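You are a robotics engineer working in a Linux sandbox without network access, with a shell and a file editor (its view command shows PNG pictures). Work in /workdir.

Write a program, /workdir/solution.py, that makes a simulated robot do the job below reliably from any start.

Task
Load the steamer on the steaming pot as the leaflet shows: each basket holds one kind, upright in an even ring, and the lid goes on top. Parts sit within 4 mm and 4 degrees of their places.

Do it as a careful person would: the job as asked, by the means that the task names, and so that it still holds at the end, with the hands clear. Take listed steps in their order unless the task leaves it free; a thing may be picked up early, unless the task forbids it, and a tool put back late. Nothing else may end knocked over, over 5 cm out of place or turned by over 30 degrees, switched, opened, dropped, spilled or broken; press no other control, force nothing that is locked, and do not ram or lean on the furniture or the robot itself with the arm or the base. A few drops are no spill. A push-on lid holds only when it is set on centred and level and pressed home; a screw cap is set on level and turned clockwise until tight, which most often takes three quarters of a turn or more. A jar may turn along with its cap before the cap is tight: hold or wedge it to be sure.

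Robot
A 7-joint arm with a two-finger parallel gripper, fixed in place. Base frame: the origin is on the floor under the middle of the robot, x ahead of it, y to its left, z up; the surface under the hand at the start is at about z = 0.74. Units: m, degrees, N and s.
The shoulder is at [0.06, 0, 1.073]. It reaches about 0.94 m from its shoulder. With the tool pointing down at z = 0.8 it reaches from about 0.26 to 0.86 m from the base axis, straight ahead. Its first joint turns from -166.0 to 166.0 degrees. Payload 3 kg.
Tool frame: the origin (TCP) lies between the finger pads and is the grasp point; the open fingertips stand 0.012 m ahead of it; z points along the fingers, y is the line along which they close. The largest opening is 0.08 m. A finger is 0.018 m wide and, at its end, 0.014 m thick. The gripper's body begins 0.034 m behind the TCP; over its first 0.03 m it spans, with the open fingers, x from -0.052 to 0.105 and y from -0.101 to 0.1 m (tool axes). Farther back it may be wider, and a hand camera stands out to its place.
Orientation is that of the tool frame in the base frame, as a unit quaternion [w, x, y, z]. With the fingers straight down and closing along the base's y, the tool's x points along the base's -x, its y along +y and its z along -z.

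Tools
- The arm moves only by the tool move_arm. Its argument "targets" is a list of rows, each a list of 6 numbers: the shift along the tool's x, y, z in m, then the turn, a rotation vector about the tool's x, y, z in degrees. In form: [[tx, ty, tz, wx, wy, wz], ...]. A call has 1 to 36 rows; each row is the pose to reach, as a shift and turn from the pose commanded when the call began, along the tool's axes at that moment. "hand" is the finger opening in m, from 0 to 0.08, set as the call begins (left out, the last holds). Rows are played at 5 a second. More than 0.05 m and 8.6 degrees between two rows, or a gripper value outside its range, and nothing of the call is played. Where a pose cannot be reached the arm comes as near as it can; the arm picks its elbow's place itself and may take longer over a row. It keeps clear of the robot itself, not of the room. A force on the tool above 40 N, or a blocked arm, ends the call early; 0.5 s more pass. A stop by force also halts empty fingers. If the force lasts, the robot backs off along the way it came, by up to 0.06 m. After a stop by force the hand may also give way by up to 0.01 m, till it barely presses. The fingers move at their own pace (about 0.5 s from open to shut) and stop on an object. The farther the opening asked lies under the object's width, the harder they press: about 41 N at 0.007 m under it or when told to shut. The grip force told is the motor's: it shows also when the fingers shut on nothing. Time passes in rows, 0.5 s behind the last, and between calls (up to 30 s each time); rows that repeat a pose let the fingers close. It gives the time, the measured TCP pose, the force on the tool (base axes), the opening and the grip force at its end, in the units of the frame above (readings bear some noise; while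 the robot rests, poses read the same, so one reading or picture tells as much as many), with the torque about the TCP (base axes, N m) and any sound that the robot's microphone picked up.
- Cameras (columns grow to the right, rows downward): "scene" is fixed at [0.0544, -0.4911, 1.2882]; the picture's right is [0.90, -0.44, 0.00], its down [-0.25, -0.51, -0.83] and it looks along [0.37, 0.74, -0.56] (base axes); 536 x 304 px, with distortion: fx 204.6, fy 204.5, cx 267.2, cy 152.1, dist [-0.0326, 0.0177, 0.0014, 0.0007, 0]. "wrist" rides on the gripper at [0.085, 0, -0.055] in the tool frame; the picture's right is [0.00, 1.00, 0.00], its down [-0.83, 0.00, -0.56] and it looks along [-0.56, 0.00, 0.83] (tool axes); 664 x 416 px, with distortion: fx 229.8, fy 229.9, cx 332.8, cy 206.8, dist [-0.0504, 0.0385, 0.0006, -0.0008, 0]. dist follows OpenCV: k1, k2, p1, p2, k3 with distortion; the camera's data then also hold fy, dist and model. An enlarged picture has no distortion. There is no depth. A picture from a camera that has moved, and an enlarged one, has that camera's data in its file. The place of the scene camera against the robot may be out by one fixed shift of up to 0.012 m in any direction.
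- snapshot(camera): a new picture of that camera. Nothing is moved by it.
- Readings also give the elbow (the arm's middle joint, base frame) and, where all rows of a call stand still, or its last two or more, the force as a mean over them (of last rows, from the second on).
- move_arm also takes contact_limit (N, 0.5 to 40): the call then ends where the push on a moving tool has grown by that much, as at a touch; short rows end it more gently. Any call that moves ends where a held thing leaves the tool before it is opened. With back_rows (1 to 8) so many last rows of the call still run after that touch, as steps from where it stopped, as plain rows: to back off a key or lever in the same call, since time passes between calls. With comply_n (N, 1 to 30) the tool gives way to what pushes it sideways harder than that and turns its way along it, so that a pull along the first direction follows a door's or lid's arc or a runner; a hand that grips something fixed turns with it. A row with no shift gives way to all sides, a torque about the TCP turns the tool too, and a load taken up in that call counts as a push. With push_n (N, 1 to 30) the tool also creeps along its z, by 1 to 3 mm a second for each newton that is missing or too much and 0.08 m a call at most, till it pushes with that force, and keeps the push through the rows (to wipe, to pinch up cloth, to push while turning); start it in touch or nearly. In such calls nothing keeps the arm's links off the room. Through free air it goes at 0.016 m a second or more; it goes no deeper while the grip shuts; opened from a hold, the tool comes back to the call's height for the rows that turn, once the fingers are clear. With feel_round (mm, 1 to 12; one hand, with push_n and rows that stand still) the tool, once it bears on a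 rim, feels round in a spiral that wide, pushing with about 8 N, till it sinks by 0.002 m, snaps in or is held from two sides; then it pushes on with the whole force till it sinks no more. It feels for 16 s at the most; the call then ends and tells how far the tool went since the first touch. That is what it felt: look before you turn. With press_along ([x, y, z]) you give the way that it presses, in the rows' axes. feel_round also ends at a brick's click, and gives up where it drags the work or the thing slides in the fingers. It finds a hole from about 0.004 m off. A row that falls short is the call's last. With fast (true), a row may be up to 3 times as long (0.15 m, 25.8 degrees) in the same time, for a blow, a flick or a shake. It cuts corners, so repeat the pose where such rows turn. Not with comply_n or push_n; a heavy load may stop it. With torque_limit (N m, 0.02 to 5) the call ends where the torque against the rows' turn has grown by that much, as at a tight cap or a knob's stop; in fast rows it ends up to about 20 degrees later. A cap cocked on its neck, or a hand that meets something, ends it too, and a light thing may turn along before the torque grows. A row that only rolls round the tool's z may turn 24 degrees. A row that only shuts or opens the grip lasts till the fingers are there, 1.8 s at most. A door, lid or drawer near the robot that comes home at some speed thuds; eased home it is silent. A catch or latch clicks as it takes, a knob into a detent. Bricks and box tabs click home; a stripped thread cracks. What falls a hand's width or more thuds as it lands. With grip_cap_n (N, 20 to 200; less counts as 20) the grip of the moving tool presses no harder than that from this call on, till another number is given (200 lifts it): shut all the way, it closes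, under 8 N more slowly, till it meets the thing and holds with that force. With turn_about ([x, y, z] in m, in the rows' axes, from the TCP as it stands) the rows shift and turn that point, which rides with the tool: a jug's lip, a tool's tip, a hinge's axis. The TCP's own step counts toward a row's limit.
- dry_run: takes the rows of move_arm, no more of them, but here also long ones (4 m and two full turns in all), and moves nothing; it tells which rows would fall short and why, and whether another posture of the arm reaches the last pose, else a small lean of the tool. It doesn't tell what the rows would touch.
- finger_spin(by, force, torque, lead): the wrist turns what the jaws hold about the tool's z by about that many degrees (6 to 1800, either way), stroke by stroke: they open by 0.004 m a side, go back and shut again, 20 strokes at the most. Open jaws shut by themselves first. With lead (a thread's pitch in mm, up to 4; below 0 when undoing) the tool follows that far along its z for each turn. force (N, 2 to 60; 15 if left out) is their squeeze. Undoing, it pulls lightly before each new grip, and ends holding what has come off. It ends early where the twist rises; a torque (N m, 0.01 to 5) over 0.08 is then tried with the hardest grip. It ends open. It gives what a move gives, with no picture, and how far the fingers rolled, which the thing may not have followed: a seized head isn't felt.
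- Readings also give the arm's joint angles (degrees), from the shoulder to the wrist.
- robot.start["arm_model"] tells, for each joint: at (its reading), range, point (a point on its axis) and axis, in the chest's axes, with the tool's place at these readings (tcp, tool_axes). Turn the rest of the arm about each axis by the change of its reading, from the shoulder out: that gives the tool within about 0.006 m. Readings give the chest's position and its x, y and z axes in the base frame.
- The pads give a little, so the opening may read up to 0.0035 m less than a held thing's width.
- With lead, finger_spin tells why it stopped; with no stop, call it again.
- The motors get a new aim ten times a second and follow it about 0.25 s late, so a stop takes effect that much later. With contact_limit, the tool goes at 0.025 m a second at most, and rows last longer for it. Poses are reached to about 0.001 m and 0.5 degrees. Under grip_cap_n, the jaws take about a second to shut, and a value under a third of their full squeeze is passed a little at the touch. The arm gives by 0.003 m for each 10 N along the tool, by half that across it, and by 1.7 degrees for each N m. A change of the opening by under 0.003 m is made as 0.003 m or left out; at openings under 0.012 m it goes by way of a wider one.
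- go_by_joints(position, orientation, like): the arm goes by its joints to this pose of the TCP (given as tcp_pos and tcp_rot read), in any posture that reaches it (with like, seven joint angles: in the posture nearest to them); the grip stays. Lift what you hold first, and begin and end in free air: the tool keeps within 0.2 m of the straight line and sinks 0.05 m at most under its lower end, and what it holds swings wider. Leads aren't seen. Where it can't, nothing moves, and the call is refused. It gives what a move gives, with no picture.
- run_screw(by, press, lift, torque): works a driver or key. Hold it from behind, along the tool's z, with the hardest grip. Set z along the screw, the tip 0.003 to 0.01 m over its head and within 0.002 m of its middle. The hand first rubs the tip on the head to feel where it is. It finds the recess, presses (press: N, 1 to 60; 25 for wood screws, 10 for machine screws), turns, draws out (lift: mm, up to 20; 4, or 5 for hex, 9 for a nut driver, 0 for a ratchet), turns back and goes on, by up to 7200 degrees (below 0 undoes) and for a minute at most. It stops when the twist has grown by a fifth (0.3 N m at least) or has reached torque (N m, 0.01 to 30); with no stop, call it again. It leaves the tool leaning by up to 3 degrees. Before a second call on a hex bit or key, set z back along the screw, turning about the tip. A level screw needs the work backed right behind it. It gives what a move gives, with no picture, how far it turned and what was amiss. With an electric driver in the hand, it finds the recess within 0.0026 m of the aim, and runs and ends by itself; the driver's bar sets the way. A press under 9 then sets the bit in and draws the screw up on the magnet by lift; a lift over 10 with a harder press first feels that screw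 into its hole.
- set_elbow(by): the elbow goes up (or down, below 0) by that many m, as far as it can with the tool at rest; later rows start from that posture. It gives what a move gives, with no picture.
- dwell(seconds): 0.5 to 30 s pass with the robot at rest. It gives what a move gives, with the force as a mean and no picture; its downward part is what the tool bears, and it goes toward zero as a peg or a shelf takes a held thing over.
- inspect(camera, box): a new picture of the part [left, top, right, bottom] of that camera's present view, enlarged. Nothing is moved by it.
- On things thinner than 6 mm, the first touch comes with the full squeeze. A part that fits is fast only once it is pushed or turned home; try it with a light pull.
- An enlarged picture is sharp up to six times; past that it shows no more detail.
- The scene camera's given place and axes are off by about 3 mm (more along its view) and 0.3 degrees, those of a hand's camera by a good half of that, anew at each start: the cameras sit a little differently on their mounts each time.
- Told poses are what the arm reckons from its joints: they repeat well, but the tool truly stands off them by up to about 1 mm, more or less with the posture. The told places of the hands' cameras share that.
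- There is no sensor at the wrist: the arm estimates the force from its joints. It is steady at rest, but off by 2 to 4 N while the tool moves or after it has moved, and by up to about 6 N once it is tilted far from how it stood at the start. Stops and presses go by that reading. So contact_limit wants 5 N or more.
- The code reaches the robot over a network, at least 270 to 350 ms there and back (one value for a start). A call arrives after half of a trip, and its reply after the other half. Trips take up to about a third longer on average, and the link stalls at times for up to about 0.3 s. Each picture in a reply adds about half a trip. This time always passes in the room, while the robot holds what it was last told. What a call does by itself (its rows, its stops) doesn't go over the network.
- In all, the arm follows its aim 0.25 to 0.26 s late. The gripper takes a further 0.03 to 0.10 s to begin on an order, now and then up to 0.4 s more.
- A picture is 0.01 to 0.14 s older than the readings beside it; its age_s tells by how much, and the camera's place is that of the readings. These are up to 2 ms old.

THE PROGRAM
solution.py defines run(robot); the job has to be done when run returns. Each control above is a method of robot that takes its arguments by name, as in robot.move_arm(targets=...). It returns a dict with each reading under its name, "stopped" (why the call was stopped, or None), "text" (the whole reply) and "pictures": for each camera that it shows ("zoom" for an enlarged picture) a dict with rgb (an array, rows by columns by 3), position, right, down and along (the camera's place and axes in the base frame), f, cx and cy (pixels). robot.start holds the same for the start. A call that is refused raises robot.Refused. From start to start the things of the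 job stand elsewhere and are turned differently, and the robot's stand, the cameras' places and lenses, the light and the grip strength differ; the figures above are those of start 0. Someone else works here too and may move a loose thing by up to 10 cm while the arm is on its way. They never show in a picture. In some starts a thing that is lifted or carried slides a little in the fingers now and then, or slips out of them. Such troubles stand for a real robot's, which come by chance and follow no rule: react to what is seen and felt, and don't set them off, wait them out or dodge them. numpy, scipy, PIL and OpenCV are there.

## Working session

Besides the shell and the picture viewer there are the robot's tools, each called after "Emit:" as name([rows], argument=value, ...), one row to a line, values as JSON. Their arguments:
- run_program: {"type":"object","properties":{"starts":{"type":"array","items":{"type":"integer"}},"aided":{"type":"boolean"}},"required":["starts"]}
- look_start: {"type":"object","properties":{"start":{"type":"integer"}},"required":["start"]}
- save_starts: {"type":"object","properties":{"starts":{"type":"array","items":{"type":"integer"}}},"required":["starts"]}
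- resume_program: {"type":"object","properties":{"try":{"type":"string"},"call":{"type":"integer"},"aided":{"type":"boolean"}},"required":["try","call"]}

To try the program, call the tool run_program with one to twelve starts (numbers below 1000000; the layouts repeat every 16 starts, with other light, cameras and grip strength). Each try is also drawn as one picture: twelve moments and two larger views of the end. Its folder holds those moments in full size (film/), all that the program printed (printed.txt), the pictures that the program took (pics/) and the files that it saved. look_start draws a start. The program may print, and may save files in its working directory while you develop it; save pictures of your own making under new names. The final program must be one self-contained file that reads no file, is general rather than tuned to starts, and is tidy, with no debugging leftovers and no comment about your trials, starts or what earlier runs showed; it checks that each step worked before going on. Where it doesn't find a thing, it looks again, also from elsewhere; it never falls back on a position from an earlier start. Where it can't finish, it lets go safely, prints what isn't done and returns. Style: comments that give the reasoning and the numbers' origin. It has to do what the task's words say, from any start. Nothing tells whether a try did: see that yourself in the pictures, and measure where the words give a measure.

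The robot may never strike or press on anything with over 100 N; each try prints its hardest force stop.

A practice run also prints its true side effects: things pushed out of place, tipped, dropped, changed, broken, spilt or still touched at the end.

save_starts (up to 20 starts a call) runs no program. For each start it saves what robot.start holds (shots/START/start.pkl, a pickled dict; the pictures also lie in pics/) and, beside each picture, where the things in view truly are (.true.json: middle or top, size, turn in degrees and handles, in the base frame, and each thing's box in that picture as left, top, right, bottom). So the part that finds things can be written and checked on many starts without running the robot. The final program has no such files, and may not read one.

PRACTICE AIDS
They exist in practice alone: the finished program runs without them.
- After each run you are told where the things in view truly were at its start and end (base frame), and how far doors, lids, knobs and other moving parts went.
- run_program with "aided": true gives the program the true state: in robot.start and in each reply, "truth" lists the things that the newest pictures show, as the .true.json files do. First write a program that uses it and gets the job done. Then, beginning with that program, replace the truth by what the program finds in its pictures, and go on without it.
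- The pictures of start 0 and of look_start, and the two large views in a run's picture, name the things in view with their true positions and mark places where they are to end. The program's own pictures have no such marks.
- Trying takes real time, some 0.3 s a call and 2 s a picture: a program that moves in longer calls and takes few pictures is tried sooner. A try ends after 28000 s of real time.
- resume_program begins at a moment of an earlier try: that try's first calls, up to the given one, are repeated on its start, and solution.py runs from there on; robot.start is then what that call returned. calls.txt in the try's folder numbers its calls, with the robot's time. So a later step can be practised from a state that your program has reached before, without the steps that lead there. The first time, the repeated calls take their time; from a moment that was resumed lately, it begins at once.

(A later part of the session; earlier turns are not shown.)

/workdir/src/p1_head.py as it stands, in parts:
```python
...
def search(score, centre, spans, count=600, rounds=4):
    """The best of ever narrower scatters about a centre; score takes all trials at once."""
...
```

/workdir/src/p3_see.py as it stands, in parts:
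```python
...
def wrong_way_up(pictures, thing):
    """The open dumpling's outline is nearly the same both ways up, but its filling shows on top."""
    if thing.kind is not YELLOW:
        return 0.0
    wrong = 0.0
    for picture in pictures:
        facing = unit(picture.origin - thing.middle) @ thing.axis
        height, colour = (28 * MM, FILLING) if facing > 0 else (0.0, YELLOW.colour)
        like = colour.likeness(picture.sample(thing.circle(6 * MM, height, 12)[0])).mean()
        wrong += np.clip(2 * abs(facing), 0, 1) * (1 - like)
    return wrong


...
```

```bash
cd /workdir; sed 's/turn 0.0 //; s/  */ /g' runs/012_start2/dev.txt | grep -v "confirm" | cut -c1-210 | head -120
```

```text
 80.2 c43 p20 SURVEY h 739.3 mount [-3.1 1.1 1.6 -1.9 0.4 -0.9] pot [345.6 449.6 739.3] tilt 0.0 turn -43.0 | err [-0.4 0.6 -0.7] true tilt 0 yaw -43.0 
 b(124,520)0.90 l(-40,644)0.88 b(256,668)0.82 b(124,828)0.80 w(480,192)0.79 w(448,264)0.71 w(320,216)0.67 w(504,364)0.67 g(528,124)0.84 g(632,208)0.83 g(192,356)0.77 g(756,228)0.71 y(696,304)0.81 y(404,324)0.71
 87.6 c47 p22 measure yellow [401.6 326.7 749.4] tilt 0.0 ag 0.99 | err [-0.4 0.7 -0.1] true tilt 0 yaw -84.0
 106.1 c56 p24 took [401.9 326.4 766.4 -40.2 5. 0. ] open 45 gap 27.3 F 2.6 Fs [2.0, 2.3] mid [-0.2 0. 3.2] J [58.3, 17.7, -13.7, 141.0, 22.7, 24.0, 64.1]
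 115.3 c61 p24 let go [552. 272. 768. -31.1 5. 0. ] yellow [552.1 272.3 750.6] tilt 0.1 turn 9.0 | err [0.1 0.3 1.1] true tilt 0 yaw -76.0
 125.6 c65 p26 measure basket [125.9 517.8 739.1] tilt 0.4 turn 32.1 ag 0.93 | err [-0.2 0.9 -0.9] true tilt 0 yaw 32.0
 138.4 c72 p28 took [ 67.7 469.3 780. 130. 0.4 -0.1] open 30 gap 4.9 F 24.1 Fs [23.6] mid [ -0.6 -76. 15.1] J [74.8, 14.7, 13.0, 142.9, -8.5, 23.3, -34.5]
 142.6 c74 p29 held: mid [ 2.2 -76. 16.8] axis [ -0.5 0.4 -57.3] basket [345.1 448.6 821.3] tilt 0.5 turn -45.2 ag 0.88 F 24.6 | err [-0. -0.2 -1.7] true tilt 1 yaw -44.0
 150.5 c79 p29 let go [282.8 492.1 833.8 57.4 -0.5 0.4] basket [345.5 449.5 790.7] tilt 0.0 turn -43.2 | err [-0.5 -0.6 -1.3] true tilt 0 yaw -42.0
 158.2 c83 p31 measure basket [346. 450.9 790.9] tilt 0.6 turn -41.5 ag 0.97 | err [-0.3 0.9 -1.1] true tilt 0 yaw -42.0
 171.2 c90 p33 took [358.7 376.3 832.1 190. 0.6 0.1] open 30 gap 6.1 F 24.2 Fs [23.9] mid [ -0. -75.6 16.1] J [51.7, 7.3, -0.1, 141.8, -1.1, 30.5, -137.4]
 172.3 c92 p34 held: mid [ -1. -75.4 17.3] axis [ 0.6 -0.7 -57.3] basket [343.3 449.7 820.2] tilt 0.7 turn -41.9 ag 0.86 F 24.0 | err [-0.5 0. -1.8] true tilt 1 yaw -42.0
 180.4 c97 p34 let go [356.6 374.8 832.9 187.8 0.6 -0.7] basket [345.2 449.1 790.9] tilt 0.2 turn -42.8 | err [-0.7 0.2 -1.1] true tilt 0 yaw -43.0
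 188.3 c101 p36 measure basket [345.5 449.4 790.9] tilt 0.3 turn -43.0 ag 0.97 | err [-0.5 0.5 -1.1] true tilt 0 yaw -43.0
 188.3 c101 p36 STACKED [-0.1 -0.2 51.6] turn 0.1
 197.1 c105 p38 measure basket [345.9 449.5 790.9] tilt 0.6 turn -43.0 ag 0.97 | err [-0.3 0.5 -1.1] true tilt 0 yaw -43.0
 197.1 c105 p38 RING 
 204.7 c109 p40 SETBACK the white bun is not where it was ag 0.23
 265.7 c142 p54 SURVEY h 739.3 mount [-3.1 1.1 1.6 -1.9 0.4 -0.9] pot [345.6 449.6 739.3] tilt 0.0 turn -43.0 | err [-0.4 0.6 -0.7] true tilt 0 yaw -43.0 
 l(-40,648)0.89 b(132,820)0.83 b(256,668)0.73 w(480,192)0.83 w(448,264)0.75 w(320,220)0.67 g(528,124)0.90 g(632,208)0.89 g(756,228)0.72 g(188,360)0.71 y(556,424)0.81 y(692,304)0.77 y(552,272)0.77 y(380,180)0.63
 275.3 c146 p56 measure basket [345.9 449.5 791.1] tilt 0.3 turn -43.0 ag 0.96 | err [-0.2 0.6 -0.9] true tilt 0 yaw -43.0
 275.3 c146 p56 RING 
 284.0 c151 p58 measure white [448.6 265.4 749. ] tilt 0.1 ag 1.00 | err [-0.3 0.4 -1. ] true tilt 0 yaw -85.0
 297.2 c159 p60 took [448.6 265.4 765. -9.5 0. 0. ] open 56 gap 38.0 F 1.7 Fs [2.9] mid [-0.8 -0. 0.8] J [55.0, 17.8, -18.3, 142.3, 14.9, 21.5, 33.2]
 300.8 c161 p61 held: mid [-0.7 0.1 1.3] axis [ 0.4 0.3 -57.3] white [387.4 450.5 854.1] tilt 0.5 turn 11.9 ag 0.74 F 2.2 | err [ 0.3 0.5 -0.9] true tilt 0 yaw -73.0
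 308.7 c165 p61 let go [386.1 450.9 819.9 2.1 0. 0. ] white [386.9 450.9 804. ] tilt 0.8 turn 11.5 | err [-0.3 0.1 0. ] true tilt 0 yaw -74.0
 316.7 c169 p63 measure basket [345.9 449.3 791.2] tilt 0.6 turn -43.0 ag 0.95 | err [-0.3 0.5 -0.8] true tilt 0 yaw -43.0
 316.7 c169 p63 RING [-0.2 0.3 0.7] t0
 325.0 c173 p65 measure white [318.7 217.1 739.2] tilt 0.2 ag 1.00 | err [-0.3 0.1 -0.8] true tilt 0 yaw -160.0
 336.3 c180 p67 took [318.7 217.1 755.2 198.9 0. 0. ] open 56 gap 38.0 F 2.7 Fs [2.5] mid [0.2 0. 1.5] J [42.5, 5.4, -2.1, 166.0, 1.5, 8.9, -159.7]
 341.9 c182 p68 held: mid [0.2 0.1 1.9] axis [ 0.2 0.7 -57.3] white [344.6 490.5 854.4] tilt 1.0 turn -106.0 ag 0.86 F 2.6 | err [ 0.3 0.4 -1.6] true tilt 0 yaw 94.0
 349.2 c186 p68 let go [344.4 490.6 820.7 92.2 0. 0. ] white [344.2 490.3 804.7] tilt 0.7 turn -106.9 | err [0. 0.2 0.7] true tilt 0 yaw 93.0
 357.0 c190 p70 measure basket [345.8 449.8 790.8] tilt 0.4 turn -43.0 ag 0.96 | err [-0.4 0.7 -1.2] true tilt 0 yaw -43.0
 357.0 c190 p70 RING [-0.1 0.2 0.4] t0 [-0.6 -0.3 0.3] t0
 365.5 c194 p72 measure white [480.9 193.6 749.3] tilt 0.1 ag 1.00 | err [-0.1 0.6 -0.7] true tilt 0 yaw -109.0
 376.2 c201 p74 took [480.9 193.6 765.3 119.2 0. 0. ] open 56 gap 38.0 F 2.0 Fs [2.2] mid [-1.1 -0. 1.8] J [43.3, 16.7, -16.5, 143.6, 13.4, 20.9, -104.0]
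 381.1 c203 p75 held: mid [-1.1 0.1 2.5] axis [ 0.3 0.7 -57.3] white [304.3 448.6 852.1] tilt 0.6 turn 63.1 ag 0.82 F 2.1 | err [-0.6 0.4 -1.9] true tilt 0 yaw -46.0
 388.5 c207 p75 let go [305.8 448.4 820.9 182.1 0. 0. ] white [304.3 448.2 804.4] tilt 0.9 turn 63.1 | err [0.4 0.1 0.4] true tilt 0 yaw -46.0
 396.4 c211 p77 measure basket [345.6 449.5 791.2] tilt 0.4 turn -43.0 ag 0.98 | err [-0.3 0.7 -0.8] true tilt 0 yaw -43.0
 396.4 c211 p77 RING [-0.5 -0.3 1.2] t0 [-0.1 0.1 0.9] t0 [-0.1 0.3 1.2] t0
 396.4 c211 p77 SETBACK a white bun is missing ag 0.93
 452.3 c242 p90 SURVEY h 739.3 mount [-3.1 1.1 1.6 -1.9 0.4 -0.9] pot [345.6 449.6 739.3] tilt 0.0 turn -43.0 | err [-0.4 0.6 -0.7] true tilt 0 yaw -43.0 
 l(-40,644)0.88 b(256,664)0.85 b(124,824)0.77 w(432,336)0.54 g(528,124)0.91 g(632,208)0.89 g(192,360)0.74 g(756,228)0.72 y(696,304)0.85 y(556,424)0.76 y(552,272)0.75 y(380,180)0.61 y(464,100)0.54 66523
 461.9 c246 p92 measure basket [345.7 449.6 790.8] tilt 0.3 turn -43.0 ag 0.97 | err [-0.3 0.8 -1.2] true tilt 0 yaw -43.0
 461.9 c246 p92 RING [ 1.8 0.7 21. ] t169 [-0.1 -0.3 21.2] t178 [-0.2 0.2 1.1] t0
 470.8 c250 p94 measure white [343.7 490.6 803.4] tilt 0.1 ag 0.82 | err [-0.3 0.6 -0.6] true tilt 0 yaw 93.0
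 489.9 c257 p96 took [343.7 490. 821.4 96.2 -5. 0. ] open 48 gap 38.3 F 2.1 Fs [3.0] mid [-0.4 -0. 4.1] J [52.8, 18.8, 6.4, 127.6, 1.5, 29.9, -38.6]
 491.1 c259 p97 held: mid [-0.4 0.1 4.9] axis [ -3.5 0.2 -57.2] white [344.7 487.2 852.8] tilt 1.7 turn -4.1 ag 0.95 F 2.4 | err [-0.3 0.7 -1.2] true tilt 1 yaw 89.0
 498.6 c263 p97 let go [344.3 489.9 823.4 92.1 -5. 0. ] white [344.8 491.4 804.4] tilt 1.8 turn -4.1 | err [-0.2 -0.1 0.4] true tilt 0 yaw 89.0
 506.5 c267 p99 measure basket [346. 449.6 791.1] tilt 0.5 turn -43.0 ag 0.97 | err [-0.2 0.5 -0.9] true tilt 0 yaw -43.0
 506.5 c267 p99 RING [-3.1 -0.3 1.2] t17 [-2.8 0.3 20.4] t167 [0.1 0.2 0.5] t0
 517.5 c272 p101 measure white [386.6 451.4 803.2] tilt 0.1 ag 0.65 | err [-0.4 0.4 -0.8] true tilt 0 yaw -74.0
 535.3 c278 p102 took [386.1 451.4 819.1 180.7 5. 0. ] open 48 gap 38.0 F 2.2 Fs [2.6] mid [0.3 0. 2.4] J [61.8, 18.1, -6.7, 128.8, -3.7, 30.2, -122.1]
 536.5 c280 p103 held: mid [0.3 0.1 2.8] axis [ 5.5 -0.2 -57. ] white [381.6 451.6 853.4] tilt 0.6 turn 1.0 ag 1.00 F 1.8 | err [-0.3 0.6 -1.6] true tilt 0 yaw -73.0
 544.2 c284 p103 let go [386.4 451.1 821.4 182. 5. 0. ] white [387. 450.8 803.9] tilt 0.8 turn 1.5 | err [ 0.2 -0.1 -0.1] true tilt 0 yaw -73.0
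 552.0 c288 p105 measure basket [345.6 449.6 791.1] tilt 0.4 turn -43.0 ag 0.97 | err [-0.4 0.7 -0.9] true tilt 0 yaw -43.0
 552.0 c288 p105 RING [0.2 0.2 1.2] t0 [-0.2 0.1 1.1] t0 [0.2 0.2 1.2] t0
 561.4 c292 p107 measure white [434.6 334.8 749.2] tilt 0.2 ag 1.00 | err [-0.4 0.8 -0.8] true tilt 0 yaw 24.0
 572.7 c299 p109 took [434.6 334.8 765.2 126.4 0. 0. ] open 56 gap 38.0 F 1.9 Fs [2.8] mid [-0.9 0. 1.7] J [44.6, 20.1, -2.7, 136.5, 2.1, 23.6, -86.0]
 576.1 c301 p110 held: mid [-0.8 0.1 2.2] axis [ 0.8 0.7 -57.3] white [346.8 409.4 854.9] tilt 1.3 turn -34.0 ag 0.95 F 2.2 | err [-0.4 1.1 -1.1] true tilt 0 yaw -11.0
 584.0 c305 p110 let go [347.2 407.9 821. 92.1 0. 0. ] white [347.1 409.1 804. ] tilt 1.0 turn -34.0 | err [-0.1 -0. 0. ] true tilt 0 yaw -11.0
 591.9 c309 p112 measure basket [346. 449.6 791.2] tilt 0.4 turn -43.0 ag 0.97 | err [-0.1 0.5 -0.8] true tilt 0 yaw -43.0
 591.9 c309 p112 RING [ 1.2 -0.2 20.7] t172 [-0.4 0.6 0.9] t0 [0.2 0.1 0.6] t0 [0.2 0.2 0.5] t0
 602.9 c314 p114 measure white [300.1 443.4 806.5] tilt 46.6 ag 0.93 | err [ 3.9 4. -2.5] true tilt 0 yaw -46.0
 602.9 c314 p114 SETBACK the hand has no room at a white bun ag 0.93
 666.7 c347 p128 SURVEY h 739.3 mount [-3.1 1.1 1.6 -1.9 0.4 -0.9] pot [345.6 449.6 739.3] tilt 0.0 turn -43.0 | err [-0.4 0.6 -0.7] true tilt 0 yaw -43.0 
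 l(-40,648)0.88 b(128,824)0.82 b(256,668)0.81 g(528,124)0.91 g(632,208)0.89 g(756,224)0.73 g(192,360)0.72 y(692,304)0.80 y(552,272)0.77 y(556,424)0.76 y(380,180)0.60 y(464,100)0.56 60098
 675.9 c351 p130 measure basket [345.7 449.6 790.8] tilt 0.4 turn -43.0 ag 0.97 | err [-0.4 0.7 -1.2] true tilt 0 yaw -43.0
 675.9 c351 p130 RING [ 1.7 0.7 20.6] t169 [ 0.2 0.2 21.2] t179 [-2.6 7.3 23.8] t146 [-3.7 4.5 23.8] t151
 685.7 c355 p132 measure white [344.3 490.9 803.6] tilt 0.1 ag 0.75 | err [-0.6 -0.1 -0.4] true tilt 0 yaw 89.0
 685.7 c355 p132 SETBACK the hand has no room at a white bun ag 0.75
 767.4 c388 p146 SURVEY h 739.3 mount [-3.1 1.1 1.6 -1.9 0.4 -0.9] pot [345.6 449.6 739.3] tilt 0.0 turn -43.0 | err [-0.4 0.6 -0.7] true tilt 0 yaw -43.0 
 l(-40,648)0.89 b(252,668)0.73 b(136,820)0.69 g(528,124)0.91 g(632,208)0.90 g(756,228)0.71 g(192,360)0.70 y(556,424)0.79 y(692,300)0.78 y(552,272)0.76 y(380,180)0.62 y(464,100)0.54 41993
 777.0 c392 p148 measure basket [345.7 449.5 790.8] tilt 0.3 turn -43.0 ag 0.96 | err [-0.3 0.7 -1.2] true tilt 0 yaw -43.0
 777.0 c392 p148 RING [ 2.1 0.5 20.9] t168 [0.2 0.2 1.2] t0 [ 1.1 -3. 3. ] t26 [0.3 0.1 1.1] t0
 786.8 c396 p150 measure white [304.2 447.9 803.4] tilt 0.1 ag 1.00 | err [ 0.3 -0.1 -0.6] true tilt 0 yaw -46.0
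 812.1 c403 p151 took [305.1 448. 819.3 7. 10. 0. ] open 48 gap 37.7 F 2.5 Fs [4.2] mid [-0.1 0. 2.2] J [74.5, 16.4, -15.4, 129.6, 18.6, 42.0, 37.8]
 813.3 c405 p152 held: mid [-0.1 0.1 2.6] axis [ 9.5 0.2 -56.5] white [313.5 449.1 852.3] tilt 0.6 turn -5.0 ag 0.95 F 2.8 | err [ 0.6 0.2 -0.7] true tilt 1 yaw -51.0
 820.8 c409 p152 let go [305.1 448.1 820.9 2. 10. 0. ] white [304.1 449.1 804.1] tilt 1.0 turn -5.3 | err [0.4 1.2 0.1] true tilt 0 yaw -51.0
 828.6 c413 p154 measure basket [346. 449.4 791.1] tilt 0.6 turn -43.0 ag 0.94 | err [-0.2 0.6 -0.9] true tilt 0 yaw -43.0
 828.6 c413 p154 RING [ 0.8 0.6 20.6] t172 [0.1 0.4 0.8] t0 [-0.4 0.8 0.7] t0 [0.1 0.2 0.6] t0
 837.9 c417 p156 measure white [304.4 448.4 803.6] tilt 0.0 ag 0.83 | err [ 0.4 0.4 -0.4] true tilt 0 yaw -51.0
 855.4 c424 p158 took [304.8 448.4 819.5 181.3 -5. 0. ] open 48 gap 37.7 F 2.5 Fs [3.7] mid [-0.4 0. 1.5] J [55.4, 14.3, 4.7, 132.9, 5.3, 35.8, -125.5]
 856.7 c426 p159 held: mid [-1.7 -0. 5.4] axis [-16.1 2. -54.9] white [309.8 449. 849.6] tilt 11.9 turn 1.1 ag 0.63 F 2.8 | err [-2.4 0.3 -3.7] true tilt 0 yaw -50.0
 864.2 c430 p159 let go [307.1 448.1 826.5 181.9 -5. 0. ] white [307.2 448.9 807. ] tilt 11.4 turn 1.0 | err [-1.9 0.3 2.7] true tilt 0 yaw -50.0
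 871.8 c434 p161 measure basket [345.7 449.6 791.1] tilt 0.4 turn -43.0 ag 0.98 | err [-0.2 0.8 -0.9] true tilt 0 yaw -43.0
 871.8 c434 p161 RING [1.3 0.2 0.9] t0 [0.1 0.1 1.3] t0 [-0.4 0.7 1.1] t0 [0.2 0.2 1.2] t0
 882.4 c438 p163 measure basket [252.8 666.2 739.2] tilt 0.5 turn -47.5 ag 0.95 | err [-0.4 0.1 -0.8] true tilt 0 yaw -48.0
 894.4 c445 p165 took [278.4 737.3 780.5 160. 0.4 -0.2] open 30 gap 4.9 F 24.3 Fs [23.8] mid [-0.1 75.4 16.2] J [62.1, 59.0, 18.2, 64.7, -18.7, 58.7, -78.4]
 898.0 c447 p166 held: mid [ 1.2 75.4 17.2] axis [ 0.5 0.6 -57.3] basket [345.8 450.7 867. ] tilt 0.6 turn -43.3 ag 0.96 F 23.9 | err [-0.1 0.4 -1. ] true tilt 0 yaw -43.0
 905.8 c452 p166 let go [364.3 522.8 880.6 164.6 0.5 0.6] basket [345.2 449.5 840.2] tilt 0.3 turn -42.9 | err [0.3 0.4 0.2] true tilt 0 yaw -42.0
 913.8 c456 p168 measure basket [345.2 449.6 839.1] tilt 0.4 turn -42.3 ag 0.98 | err [ 0.2 0.7 -0.9] true tilt 0 yaw -42.0
 913.8 c456 p168 STACKED [-0.3 -0. 99.8] turn 0.7
 922.5 c460 p170 measure basket [345.1 449.5 839.1] tilt 0.7 turn -42.3 ag 0.99 | err [-0.2 0.7 -0.9] true tilt 0 yaw -42.0
 922.5 c460 p170 RING 
 936.8 c467 p172 measure green [188.4 358.9 739.1] tilt 0.1 ag 1.00 | err [-0.6 0.8 -0.4] true tilt 0 yaw 44.0
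 950.5 c476 p174 took [188.4 358.8 756.6 3.8 0. 0. ] open 52 gap 33.6 F 1.8 Fs [2.0, 2.9] mid [0.2 0. 4.1] J [38.0, 10.9, 27.0, 158.0, -22.4, 13.3, 82.6]
 954.8 c478 p175 held: mid [0.2 0.1 4.8] axis [ 0.1 0.3 -57.3] green [386.1 452.5 902. ] tilt 0.3 turn -1.2 ag 0.94 F 2.5 | err [ 0.1 0.6 -1.5] true tilt 0 yaw 43.0
 962.5 c482 p175 let go [386.2 451.5 870. 2.8 0. 0. ] green [386. 451.6 852.7] tilt 0.2 turn -1.1 | err [-0. -0.3 0.2] true tilt 0 yaw 43.0
 972.8 c488 p177 measure basket [345.2 449.2 839.1] tilt 0.7 turn -42.3 ag 0.97 | err [ 0. 0.5 -0.9] true tilt 0 yaw -42.0
 972.8 c488 p177 RING [-3.1 -0.9 0.2] t20
 981.5 c493 p179 measure green [385.3 452.2 851.1] tilt 0.1 ag 0.88 | err [-0.6 0.2 -1.4] true tilt 0 yaw 43.0
 993.5 c500 p181 stopped stopped in row 1: the held thing left the tool; the commande F 0.0 gap 0.0345
 994.4 c500 p181 STOP stopped in row 1: the held thing left the tool; the commanded pose is now the measured one goal [384.6 452.5 916.1 5.5 0.5 -0.1] at [384.9 452.6 869.4 5.4 0.5 -0.1] [30.6, 21.1, 23.3, 125.
 994.4 c500 p181 SETBACK the green dumpling slipped out of the fingers ag 0.98
1041.7 c531 p194 SOUND "\nelbow: [0.059, 0.0649, 1.3929]\njoints allow a turn about the tool's z of: [300.0, -30.0]\nchest position: [0.0, 0.0, 1.0728]\nchest axes: [[1.0, 0.0, 0.0], [0.0, 1.0, 0.0], [0.0, 0.0,
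1049.2 c531 p194 SURVEY h 739.3 mount [-3.1 1.1 1.6 -1.9 0.4 -0.9] pot [345.6 449.6 739.3] tilt 0.0 turn -43.0 | err [-0.4 0.6 -0.7] true tilt 0 yaw -43.0 
 l(-40,644)0.89 b(124,824)0.78 g(632,208)0.90 g(528,124)0.85 g(756,228)0.72 y(552,272)0.77 y(556,424)0.73 y(696,304)0.68 y(380,180)0.61 y(464,100)0.57 74207
1058.2 c535 p196 measure basket [345.1 449.2 839.1] tilt 0.6 turn -42.3 ag 0.96 | err [-0. 0.5 -0.9] true tilt 0 yaw -42.0
1058.2 c535 p196 RING 
1068.0 c540 p198 measure green [527.6 124.7 749.1] tilt 0.1 ag 1.00 | err [-0.3 0.6 -0.4] true tilt 0 yaw 60.0
1080.7 c548 p200 took [527.7 124.6 766.6 11.9 0. 0. ] open 52 gap 34.5 F 1.8 Fs [7.8, 1.4, 23.2, 2.6] mid [-0.7 0. 4.5] J [38.8, 19.4, -21.4, 139.7, 18.4, 23.3, -10.6]
1086.1 c550 p201 held: mid [-0.7 0.1 5.1] axis [ 0.1 0.7 -57.3] green [387.6 452.2 900.7] tilt 0.8 turn -9.3 ag 0.95 F 1.3 | err [-0.5 0.4 -1.8] true tilt 0 yaw 51.0
1093.5 c554 p201 let go [385.3 451.2 870.3 2.9 0. 0. ] green [386. 451.1 853. ] tilt 0.9 turn -9.3 | err [0. 0.3 0.5] true tilt 0 yaw 51.0
1101.3 c558 p203 measure basket [345.3 449.3 839. ] tilt 0.7 turn -42.3 ag 0.97 | err [ 0.1 0.6 -1. ] true tilt 0 yaw -42.0
1101.3 c558 p203 RING [-2.7 -1.8 -0. ] t20
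1109.2 c562 p205 measure green [385.6 451.4 851.2] tilt 0.1 ag 0.81 | err [-0.4 0.4 -1.3] true tilt 0 yaw 51.0
1127.4 c571 p207 took [385.1 451.3 866.7 7. -5. 0. ] open 44 gap 33.3 F 2.2 Fs [1.9, 3.5] mid [-0.3 -0. 2.2] J [68.9, 12.5, -13.7, 129.1, -1.3, 35.3, 49.7]
1128.6 c573 p208 held: mid [-0.3 0. 2.9] axis [ -5.1 0.6 -57.1] green [382.4 451.4 901.6] tilt 0.7 turn -3.6 ag 0.94 F 2.6 | err [-0.6 0.6 -0.9] true tilt 0 yaw 47.0
1136.4 c577 p208 let go [385.6 451.3 868.1 2.9 -5. 0. ] green [386. 451.8 851.8] tilt 0.7 turn -4.0 | err [ 0. 1. -0.7] true tilt 0 yaw 47.0
```

```bash
cd /workdir && sed 's/turn 0.0 //; s/  */ /g' runs/012_start2/dev.txt | grep -v "confirm" | sed -n '121,400p' | grep -E "took|stopped|SETBACK|SOUND|RING" | sed 's/J \[.*//; s/the commande//; s/stopped stopped/stopped/' | cut -c1-150 | head -70; grep SOUND runs/012_start2/dev.txt | tail -c 300
```

```text
1144.3 c581 p210 RING [-3.3 -1.5 0.6] t23
1162.3 c591 p214 stopped in row 1: the held thing left the tool;  F 1.2 gap 0.0342
1169.3 c594 p214 took [385.5 451.9 866.9 3.9 0. 0. ] open 44 gap 33.1 F 2.1 Fs [1.2, 3.2] mid [-0.6 -0. 3.1] 
1186.5 c604 p217 RING [-1.8 -0.1 -0.2] t17
1212.2 c617 p221 took [385.9 452.2 866.6 6.9 -5. 0. ] open 44 gap 33.3 F 3.1 Fs [2.0, 3.4] mid [-0.9 0. 2. ] 
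1228.8 c627 p224 RING [ 0. 1. -0.9] t0
1252.0 c640 p228 took [632.5 206.6 766.5 46.2 0. 0. ] open 52 gap 33.6 F 3.2 Fs [1.5, 4.1] mid [-0.9 0. 4.4] 
1274.2 c651 p231 RING [-4.1 2.1 1.2] t30 [ 1. -3.9 0.2] t24
1301.2 c664 p235 took [385.7 452.1 867. 3.8 0. 0. ] open 44 gap 34.5 F 2.1 Fs [2.5] mid [-0.4 -0. 2.5] 
1320.3 c676 p238 RING [-0.2 -2.3 -0.3] t15 [-0.5 -4. 17.1] t149
1343.9 c689 p242 stopped in row 1: the held thing left the tool;  F 0.6 gap 0.0339
1350.6 c692 p242 took [385.7 452.3 866.6 5.3 0. 0. ] open 44 gap 33.3 F 2.6 Fs [0.6, 3.1] mid [-0.3 0. 2.3] 
1367.6 c702 p245 RING [-2.2 -2.3 0.1] t21 [-1.8 -2.4 0.2] t21
1386.7 c712 p249 stopped in row 1: the held thing left the tool;  F 11.8 gap 0.0293
1391.0 c713 p249 SETBACK the green dumpling slipped out of the fingers ag 0.96
1458.8 c750 p265 RING [ 0.2 0.3 -0.8] t0 [-8.4 1.1 1.5] t30
1483.3 c763 p269 took [382. 452.4 866.7 5.6 0. 0. ] open 52 gap 33.6 F 2.4 Fs [11.8, 1.7, 2.8] mid [-0.4 0. 2.2] 
1500.2 c773 p272 RING [-0.5 -2.5 0.1] t17 [-1.1 -3.1 0.4] t23
1521.6 c784 p276 stopped in row 1: the held thing left the tool;  F 1.0 gap 0.0345
1524.3 c785 p276 SETBACK the green dumpling slipped out of the fingers ag 0.96
1587.1 c820 p291 RING [ 0.3 -1.8 -0.4] t13 [ 0.8 -1.4 -1. ] t16
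1611.9 c833 p295 took [385.7 451.7 866.8 0.1 -5. 0. ] open 44 gap 33.3 F 2.0 Fs [7.5, 1.9, 3.2] mid [-0.8 -0. 2.6] 
1629.1 c843 p298 RING [-0.2 -2.3 -0.2] t16 [-1.6 -2.5 0.1] t24
1649.7 c854 p302 stopped in row 1: the held thing left the tool;  F 1.0 gap 0.0348
1652.3 c855 p302 SETBACK the green dumpling slipped out of the fingers ag 0.96
1719.1 c892 p318 RING [ 1.3 -1.8 -0.2] t14 [-0.7 -1.7 -0.6] t17
1736.9 c902 p322 stopped in row 1: the held thing left the tool;  F 1.2 gap 0.0342
1743.4 c905 p322 took [384.2 451.8 866.7 6.1 0. 0. ] open 44 gap 33.3 F 2.2 Fs [5.6, 0.2, 1.2, 3.0] mid [-0.1 0. 2.6] 
1760.4 c915 p325 RING [-1. -2.6 0. ] t19 [-1.7 -3.3 0.6] t27
1779.4 c925 p329 stopped in row 1: the held thing left the tool;  F 1.0 gap 0.0342
1786.0 c928 p329 took [385.1 451.9 866.9 6.2 -5. 0. ] open 44 gap 33.3 F 2.7 Fs [1.0, 3.2] mid [-1. 0. 2.2] 
1803.0 c938 p332 RING [-0.4 -2.8 0.5] t19 [-0.9 -3. 0.5] t25
1821.1 c948 p336 stopped in row 1: the held thing left the tool;  F 2.3 gap 0.0342
1825.1 c949 p336 took [386.4 452.2 866.4 4.2 0. 0. ] open 44 gap 34.5 F 0.9 Fs [2.3] mid [-0.6 -0. 2.2] 
1842.3 c959 p339 RING [-1. -2.2 -0.4] t17 [-1.5 -2.4 -0.2] t24
1861.0 c969 p343 stopped in row 1: the held thing left the tool;  F 1.3 gap 0.0342
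1867.5 c972 p343 took [385.3 452.2 866.9 7.9 -5. 0. ] open 44 gap 33.1 F 2.8 Fs [1.3, 2.4] mid [-0.8 0. 3. ] 
1884.5 c982 p346 RING [-0.2 -2.1 -0.6] t15 [-1.9 -1.7 -0.2] t24
1903.0 c992 p350 stopped in row 1: the held thing left the tool;  F 11.7 gap 0.0293
1907.4 c993 p350 SETBACK the green dumpling slipped out of the fingers ag 0.96
1975.4 c1030 p366 RING [ 0.1 0.1 -0.8] t0 [-9. -1.5 0.8] t28
1992.9 c1040 p370 stopped in row 1: the held thing left the tool;  F 1.3 gap 0.0336
1999.0 c1043 p370 took [380.6 452.2 866.8 5.9 0. 0. ] open 52 gap 33.3 F 1.9 Fs [11.7, 1.3, 2.6] mid [-1. 0. 2.3] 
2015.8 c1053 p373 RING [-0.5 -2.3 -0.4] t17 [-1.4 -2.3 -0. ] t25
2042.4 c1066 p377 took [385.8 452.1 866.9 6.7 -5. 0. ] open 44 gap 33.1 F 1.5 Fs [0.8, 2.4] mid [-0.5 -0. 2.4] 
2059.7 c1076 p380 RING [-0.5 -2.2 -0.4] t16 [-2.2 -2.4 0.3] t27
2085.4 c1089 p384 took [385.8 452.3 866.6 5.5 -5. 0. ] open 44 gap 32.8 F 2.1 Fs [1.5, 8.6] mid [-0.2 -0. 2.1] 
2102.1 c1099 p387 RING [-0.4 -2.1 -0.4] t15 [-2.7 -2.9 0.2] t28
2127.9 c1112 p391 took [385.6 452. 866.6 0. -5. 0. ] open 44 gap 33.1 F 1.7 Fs [1.4, 2.4] mid [-0.2 -0. 1.8] 
2144.6 c1122 p394 RING [-0.3 -1.9 -0.6] t14 [-2. -2.6 -0.3] t26
2167.5 c1133 p398 SETBACK the green dumpling slipped out of the fingers ag 1.00
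2231.2 c1168 p413 RING [ 0.2 0.3 -0.9] t0 [-2.6 -1.8 -0.2] t24
2258.8 c1183 p417 took [385.6 452.2 866.4 5.2 -5. 0. ] open 44 gap 32.2 F 3.1 Fs [6.2, 1.0, 1.9, 3.4] mid [-0.6 0. 2.3] 
2275.8 c1193 p420 RING [-1. -2.7 0.1] t19 [-3.3 -2.3 0.3] t27
2300.6 c1206 p424 took [384.9 452.2 866.5 7. -5. 0. ] open 44 gap 33.3 F 2.0 Fs [1.9, 2.5] mid [0.6 0. 2.1] 
2317.1 c1216 p427 RING [-0.1 -2. -0.6] t15 [-2.1 -1.8 -0.1] t26
2334.8 c1226 p431 stopped in row 1: the held thing left the tool;  F 1.7 gap 0.0325
2341.0 c1229 p431 took [386.4 452.5 866.5 2.8 0. 0. ] open 44 gap 33.1 F 1.9 Fs [1.7, 2.7] mid [0.2 0. 2.3] 
2357.7 c1239 p434 RING [-0.2 -2.1 -0.5] t15 [-2.7 -1.7 0.3] t27
2378.1 c1250 p438 stopped in row 4: the held thing left the tool;  F 0.1 gap 0.0339
2379.7 c1250 p438 STOP stopped in row 4: the held thing left the tool; d pose is now the measured one goal [381.2 451.7 917.1 5.7 -4.9 -0.1] at [381.4
2379.7 c1250 p438 SETBACK the green dumpling slipped out of the fingers ag 0.96
2448.9 c1287 p454 RING [ 0.3 0.1 -0.7] t0 [-7.4 -0.7 0.3] t22
2474.6 c1302 p458 stopped in row 1: the held thing left the tool;  F 0.5 gap 0.0316
2475.5 c1302 p458 STOP stopped in row 1: the held thing left the tool; d pose is now the measured one goal [381.3 452.8 916.8 9.1 0.2 0. ] at [381.3 4
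2475.5 c1302 p458 SETBACK the green dumpling slipped out of the fingers ag 0.96
2528.5 c1335 p472 SOUND "459, 0.0641, 1.393]\njoints allow a turn about the tool's z of: [300.0, -30.0]\nchest position: [0.0, 0.0, 1.0728]\nchest axe
2545.6 c1339 p474 RING [ 1.5 -2. -0.1] t15
2566.3 c1349 p478 stopped in row 1: the held thing left the tool;  F 0.1 gap 0.0342
2573.3 c1352 p478 took [342.9 490.2 866.7 89.6 -5. 0. ] open 44 gap 33.1 F 2.9 Fs [13.6, 0.2, 0.6, 2.0, 3.7, 1.8, 17.5, 4.0] mid [-0.4 0. 2. ] 
, 0.0], [0.0, 1.0, 0.0], [0.0, 0.0, 1.0]]\nheard: thud, thud, thud"
2789.9 c1476 p519 SOUND "]\nelbow: [0.061, 0.0651, 1.393]\njoints allow a turn about the tool's z of: [300.0, -30.0]\nchest position: [0.0, 0.0, 1.0728]\nchest axes: [[1.0, 0.0, 0.0], [0.0, 1.0, 0.0], [0.0, 0.0, 1.0]]\nheard: thud"
```

```bash
cd /workdir && python3 - <<'EOF'
import re,collections
for run in ('012_start2','012_start4'):
    L=open('/workdir/runs/%s/dev.txt'%run).read().split('\n')
    kind=None; D=collections.defaultdict(list)
    for l in L:
        m=re.search(r'measure (\w+)',l)
        if m: kind=m[1]
        m=re.search(r'took .* gap (\S+) F (\S+) Fs (\[.*?\])',l)
        if m and kind!='basket': D[kind].append('%s>%s@%s'%(m[3].replace(' ',''),m[2],m[1]))
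    for k,v in D.items(): print(run,k,len(v),' '.join(v[:34]))
    print([l[l.index('row'):][:6]+l[l.index(' F '):] for l in L if 'stopped stopped' in l and 'left' in l])
EOF
grep RING runs/012_start4/dev.txt | sed 's/  */ /g' | cut -c1-140 | sed -n '1,22p;40,46p'
```

```text
012_start2 yellow 1 [2.0,2.3]>2.6@27.3
012_start2 white 8 [2.9]>1.7@38.0 [2.5]>2.7@38.0 [2.2]>2.0@38.0 [3.0]>2.1@38.3 [2.6]>2.2@38.0 [2.8]>1.9@38.0 [4.2]>2.5@37.7 [3.7]>2.5@37.7
012_start2 green 25 [2.0,2.9]>1.8@33.6 [7.8,1.4,23.2,2.6]>1.8@34.5 [1.9,3.5]>2.2@33.3 [1.2,3.2]>2.1@33.1 [2.0,3.4]>3.1@33.3 [1.5,4.1]>3.2@33.6 [2.5]>2.1@34.5 [0.6,3.1]>2.6@33.3 [11.8,1.7,2.8]>2.4@33.6 [7.5,1.9,3.2]>2.0@33.3 [5.6,0.2,1.2,3.0]>2.2@33.3 [1.0,3.2]>2.7@33.3 [2.3]>0.9@34.5 [1.3,2.4]>2.8@33.1 [11.7,1.3,2.6]>1.9@33.3 [0.8,2.4]>1.5@33.1 [1.5,8.6]>2.1@32.8 [1.4,2.4]>1.7@33.1 [6.2,1.0,1.9,3.4]>3.1@32.2 [1.9,2.5]>2.0@33.3 [1.7,2.7]>1.9@33.1 [13.6,0.2,0.6,2.0,3.7,1.8,17.5,4.0]>2.9@33.1 [1.9,3.3]>2.5@33.6 [3.9]>1.3@34.2 [1.1,3.1]>2.3@33.1
['row 1: F 0.0 gap 0.0345', 'row 1: F 1.2 gap 0.0342', 'row 1: F 0.6 gap 0.0339', 'row 1: F 11.8 gap 0.0293', 'row 1: F 1.0 gap 0.0345', 'row 1: F 1.0 gap 0.0348', 'row 1: F 1.2 gap 0.0342', 'row 1: F 1.0 gap 0.0342', 'row 1: F 2.3 gap 0.0342', 'row 1: F 1.3 gap 0.0342', 'row 1: F 11.7 gap 0.0293', 'row 1: F 1.3 gap 0.0336', 'row 1: F 1.7 gap 0.0325', 'row 4: F 0.1 gap 0.0339', 'row 1: F 0.5 gap 0.0316', 'row 1: F 0.1 gap 0.0342', 'row 1: F 1.2 gap 0.0339', 'row 1: F 1.1 gap 0.0342', 'row 1: F 0.0 gap 0.0336']
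012_start4 white 16 [2.5]>2.5@37.2 [13.5,1.7,2.8]>2.9@35.9 [2.1]>1.6@37.2 [3.6]>2.5@37.1 [2.3]>2.3@37.7 [2.9]>2.2@37.2 [3.1]>3.5@36.2 [2.3]>1.6@36.4 [1.9,2.9]>2.7@35.5 [1.8,2.8]>2.7@35.9 [1.9,2.7]>2.8@36.0 [1.6,2.8]>2.0@36.0 [2.4]>1.4@37.4 [3.0]>3.3@36.9 [2.6]>2.0@37.6 [3.2]>2.7@37.4
012_start4 green 122 [1.5,2.6]>2.5@33.2 [2.3]>2.1@33.7 [2.4]>1.6@34.2 [9.0,1.7,2.6]>2.8@33.2 [4.9]>1.7@33.8 [1.3,2.7]>2.8@33.0 [1.5,2.5]>2.6@33.2 [2.4]>2.1@33.7 [2.3]>2.1@34.2 [2.3]>2.7@33.7 [1.3,3.0]>2.9@33.0 [1.7,3.1]>2.8@33.2 [2.7]>2.6@33.3 [2.4]>2.5@33.8 [2.3]>1.7@34.3 [2.3]>2.8@34.5 [2.4]>2.0@34.0 [2.1]>2.1@34.5 [2.2]>2.0@33.5 [2.9]>2.1@34.2 [2.4]>2.0@34.0 [2.3]>2.3@34.7 [2.3]>2.2@34.2 [3.1]>2.0@33.8 [1.7,3.3]>3.7@33.2 [2.3]>2.3@33.8 [2.5]>1.7@34.3 [2.2]>2.6@34.0 [1.3,2.9]>2.9@33.3 [2.3]>2.3@33.8 [2.1]>2.2@34.3 [2.3]>2.5@34.0 [1.7,3.3]>2.9@33.3 [2.6]>2.9@33.3
['row 1: F 13.5 gap 0.0315', 'row 1: F 1.7 gap 0.0371', 'row 1: F 2.9 gap 0.0371', 'row 1: F 3.1 gap 0.0362', 'row 1: F 2.3 gap 0.0364', 'row 1: F 1.9 gap 0.0367', 'row 1: F 3.1 gap 0.0355', 'row 1: F 1.8 gap 0.0371', 'row 1: F 3.0 gap 0.0369', 'row 1: F 2.3 gap 0.0335', 'row 1: F 1.8 gap 0.0342', 'row 1: F 1.0 gap 0.0352', 'row 1: F 4.9 gap 0.032', 'row 1: F 2.4 gap 0.0337', 'row 1: F 1.9 gap 0.0342', 'row 1: F 2.3 gap 0.0337', 'row 1: F 1.3 gap 0.034', 'row 1: F 2.7 gap 0.0333', 'row 1: F 2.4 gap 0.0338', 'row 1: F 2.4 gap 0.034', 'row 1: F 2.2 gap 0.0335', 'row 1: F 2.4 gap 0.034', 'row 1: F 3.1 gap 0.0338', 'row 1: F 2.3 gap 0.0338', 'row 1: F 2.2 gap 0.034', 'row 1: F 2.3 gap 0.0338', 'row 1: F 2.3 gap 0.034', 'row 1: F 2.6 gap 0.0333', 'row 1: F 2.8 gap 0.0338', 'row 1: F 2.1 gap 0.0342', 'row 1: F 0.1 gap 0.034', 'row 1: F 2.3 gap 0.034', 'row 1: F 2.6 gap 0.0335', 'row 1: F 1.4 gap 0.0342', 'row 1: F 2.6 gap 0.033', 'row 1: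 F 2.2 gap 0.0333', 'row 1: F 2.5 gap 0.0337', 'row 1: F 0.0 gap 0.0337', 'row 1: F 3.0 gap 0.0321', 'row 1: F 0.0 gap 0.0337', 'row 1: F 2.3 gap 0.0337', 'row 1: F 2.3 gap 0.034', 'row 1: F 2.3 gap 0.0337', 'row 1: F 1.8 gap 0.0342', 'row 1: F 2.0 gap 0.033', 'row 1: F 2.6 gap 0.0321', 'row 1: F 3.0 gap 0.033', 'row 1: F 2.1 gap 0.033', 'row 1: F 0.0 gap 0.0337', 'row 1: F 2.8 gap 0.0321', 'row 1: F 0.3 gap 0.0337', 'row 1: F 3.7 gap 0.032', 'row 1: F 2.7 gap 0.0333', 'row 1: F 2.1 gap 0.0335', 'row 1: F 2.2 gap 0.0338', 'row 1: F 2.8 gap 0.0333', 'row 1: F 1.9 gap 0.0333', 'row 1: F 2.2 gap 0.0337', 'row 1: F 2.2 gap 0.0333', 'row 1: F 2.1 gap 0.0338', 'row 1: F 2.4 gap 0.034', 'row 1: F 3.1 gap 0.0332', 'row 1: F 1.4 gap 0.0342', 'row 1: F 2.5 gap 0.0337', 'row 1: F 4.6 gap 0.032', 'row 1: F 2.6 gap 0.0338', 'row 1: F 1.7 gap 0.0337', 'row 1: F 4.8 gap 0.032', 'row 1: F 2.9 gap 0.0333', 'row 1: F 2.3 gap 0.0337', 'row 1: F 2.8 gap 0.0337', 'row 1: F 1.9 gap 0.0333', 'row 1: F 2.6 gap 0.0337', 'row 1: F 0.1 gap 0.0337', 'row 1: F 2.0 gap 0.0337', 'row 1: F 3.6 gap 0.0323', 'row 1: F 2.1 gap 0.0333', 'row 1: F 2.3 gap 0.0337', 'row 1: F 2.0 gap 0.0342', 'row 1: F 0.3 gap 0.0337', 'row 1: F 15.4 gap 0.0274', 'row 1: F 2.1 gap 0.0323', 'row 1: F 2.6 gap 0.032', 'row 1: F 0.0 gap 0.0313', 'row 1: F 0.1 gap 0.0325']
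 160.6 c86 p33 RING 
 245.8 c134 p53 RING 
 285.1 c157 p60 RING [ 6.6 -4. 6.3] t64
 330.1 c178 p66 RING [ 0.6 -0.4 -0.1] t0
 468.0 c256 p88 RING [-0.4 -0.5 0.5] t0 [-2.4 2.7 0.9] t25
 510.3 c277 p95 RING [-0.4 0. 0.1] t0 [ 6.7 -3. 6.7] t67
 552.7 c301 p102 RING [-0.3 -0. 0.4] t0 [ 6.5 -3.4 6.1] t64
 600.6 c329 p109 RING [-0.4 0.1 0. ] t0 [ 6.7 -3.8 6.1] t64
 651.1 c358 p116 RING [-0.4 -0. 0.3] t0 [ 7.6 -3.7 6.5] t66
 702.8 c383 p122 RING [-0.1 -0.2 0.7] t0 [ 1. -2.4 0.6] t21
 751.6 c406 p129 RING [-0.1 -0.3 0.7] t0 [-0.2 0.4 -0.2] t0
 800.9 c429 p136 RING [-0.2 -0.3 0.6] t0 [0.3 0.1 0.6] t0 [-0.2 0.4 -0.4] t0
 841.9 c450 p143 RING [ 1.5 -0.5 20.4] t172 [ 0.4 -0.8 0.6] t0 [-3.5 2.4 0.4] t21 [-0.4 -0.5 0.3] t0
 941.5 c503 p163 RING [ 0.2 -0.6 1.2] t0 [-0.3 -0.2 0.9] t0 [-0.3 0.4 -0. ] t0 [ 0.6 -0.5 0.3] t0
 993.7 c530 p172 RING 
1066.7 c571 p183 RING [ 0.7 0.5 -1. ] t0
1109.5 c594 p190 RING [ 1.7 -4.2 0.6] t22 [-4. 1.6 1. ] t29
1199.9 c643 p210 RING [-0.1 -0.6 -1. ] t0 [-3.9 -0.6 0.1] t22
1240.6 c666 p217 RING [-0.5 -2.7 -0.3] t13 [-2.9 -3. 0.2] t24
1278.1 c687 p224 RING [-0.3 -2.7 -0.5] t12 [-2.6 -1.9 -0.4] t21
1318.4 c710 p231 RING [-2.5 -3. 0.3] t22 [-2.8 -1.8 -0.2] t23
1358.4 c733 p238 RING [-2.4 -2.6 -0.2] t21 [-1.8 -1.8 -0.3] t21
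2118.1 c1151 p378 RING [-0.5 -1.5 -0.4] t13 [-2. -2.3 -0.2] t21
2156.7 c1172 p385 RING [-0.9 -1.4 -0.6] t14 [-2.3 -2.1 -0.5] t21
2252.2 c1226 p406 RING [-0.2 0.7 -0.9] t0 [-4.9 1.5 1. ] t29
2289.2 c1247 p413 RING [-0.5 -1.4 -0.5] t13 [-1.9 -2.6 -0.2] t21
2329.1 c1270 p420 RING [-0.8 -1.5 -0.4] t13 [-1.5 -2.5 -0.3] t20
2367.1 c1291 p427 RING [-0.3 -1.3 -0.5] t12 [-2.7 -2.3 -0.2] t22
2404.6 c1312 p434 RING [-0.4 -1.3 -0.5] t12 [-3. -2.8 -0.2] t22
```

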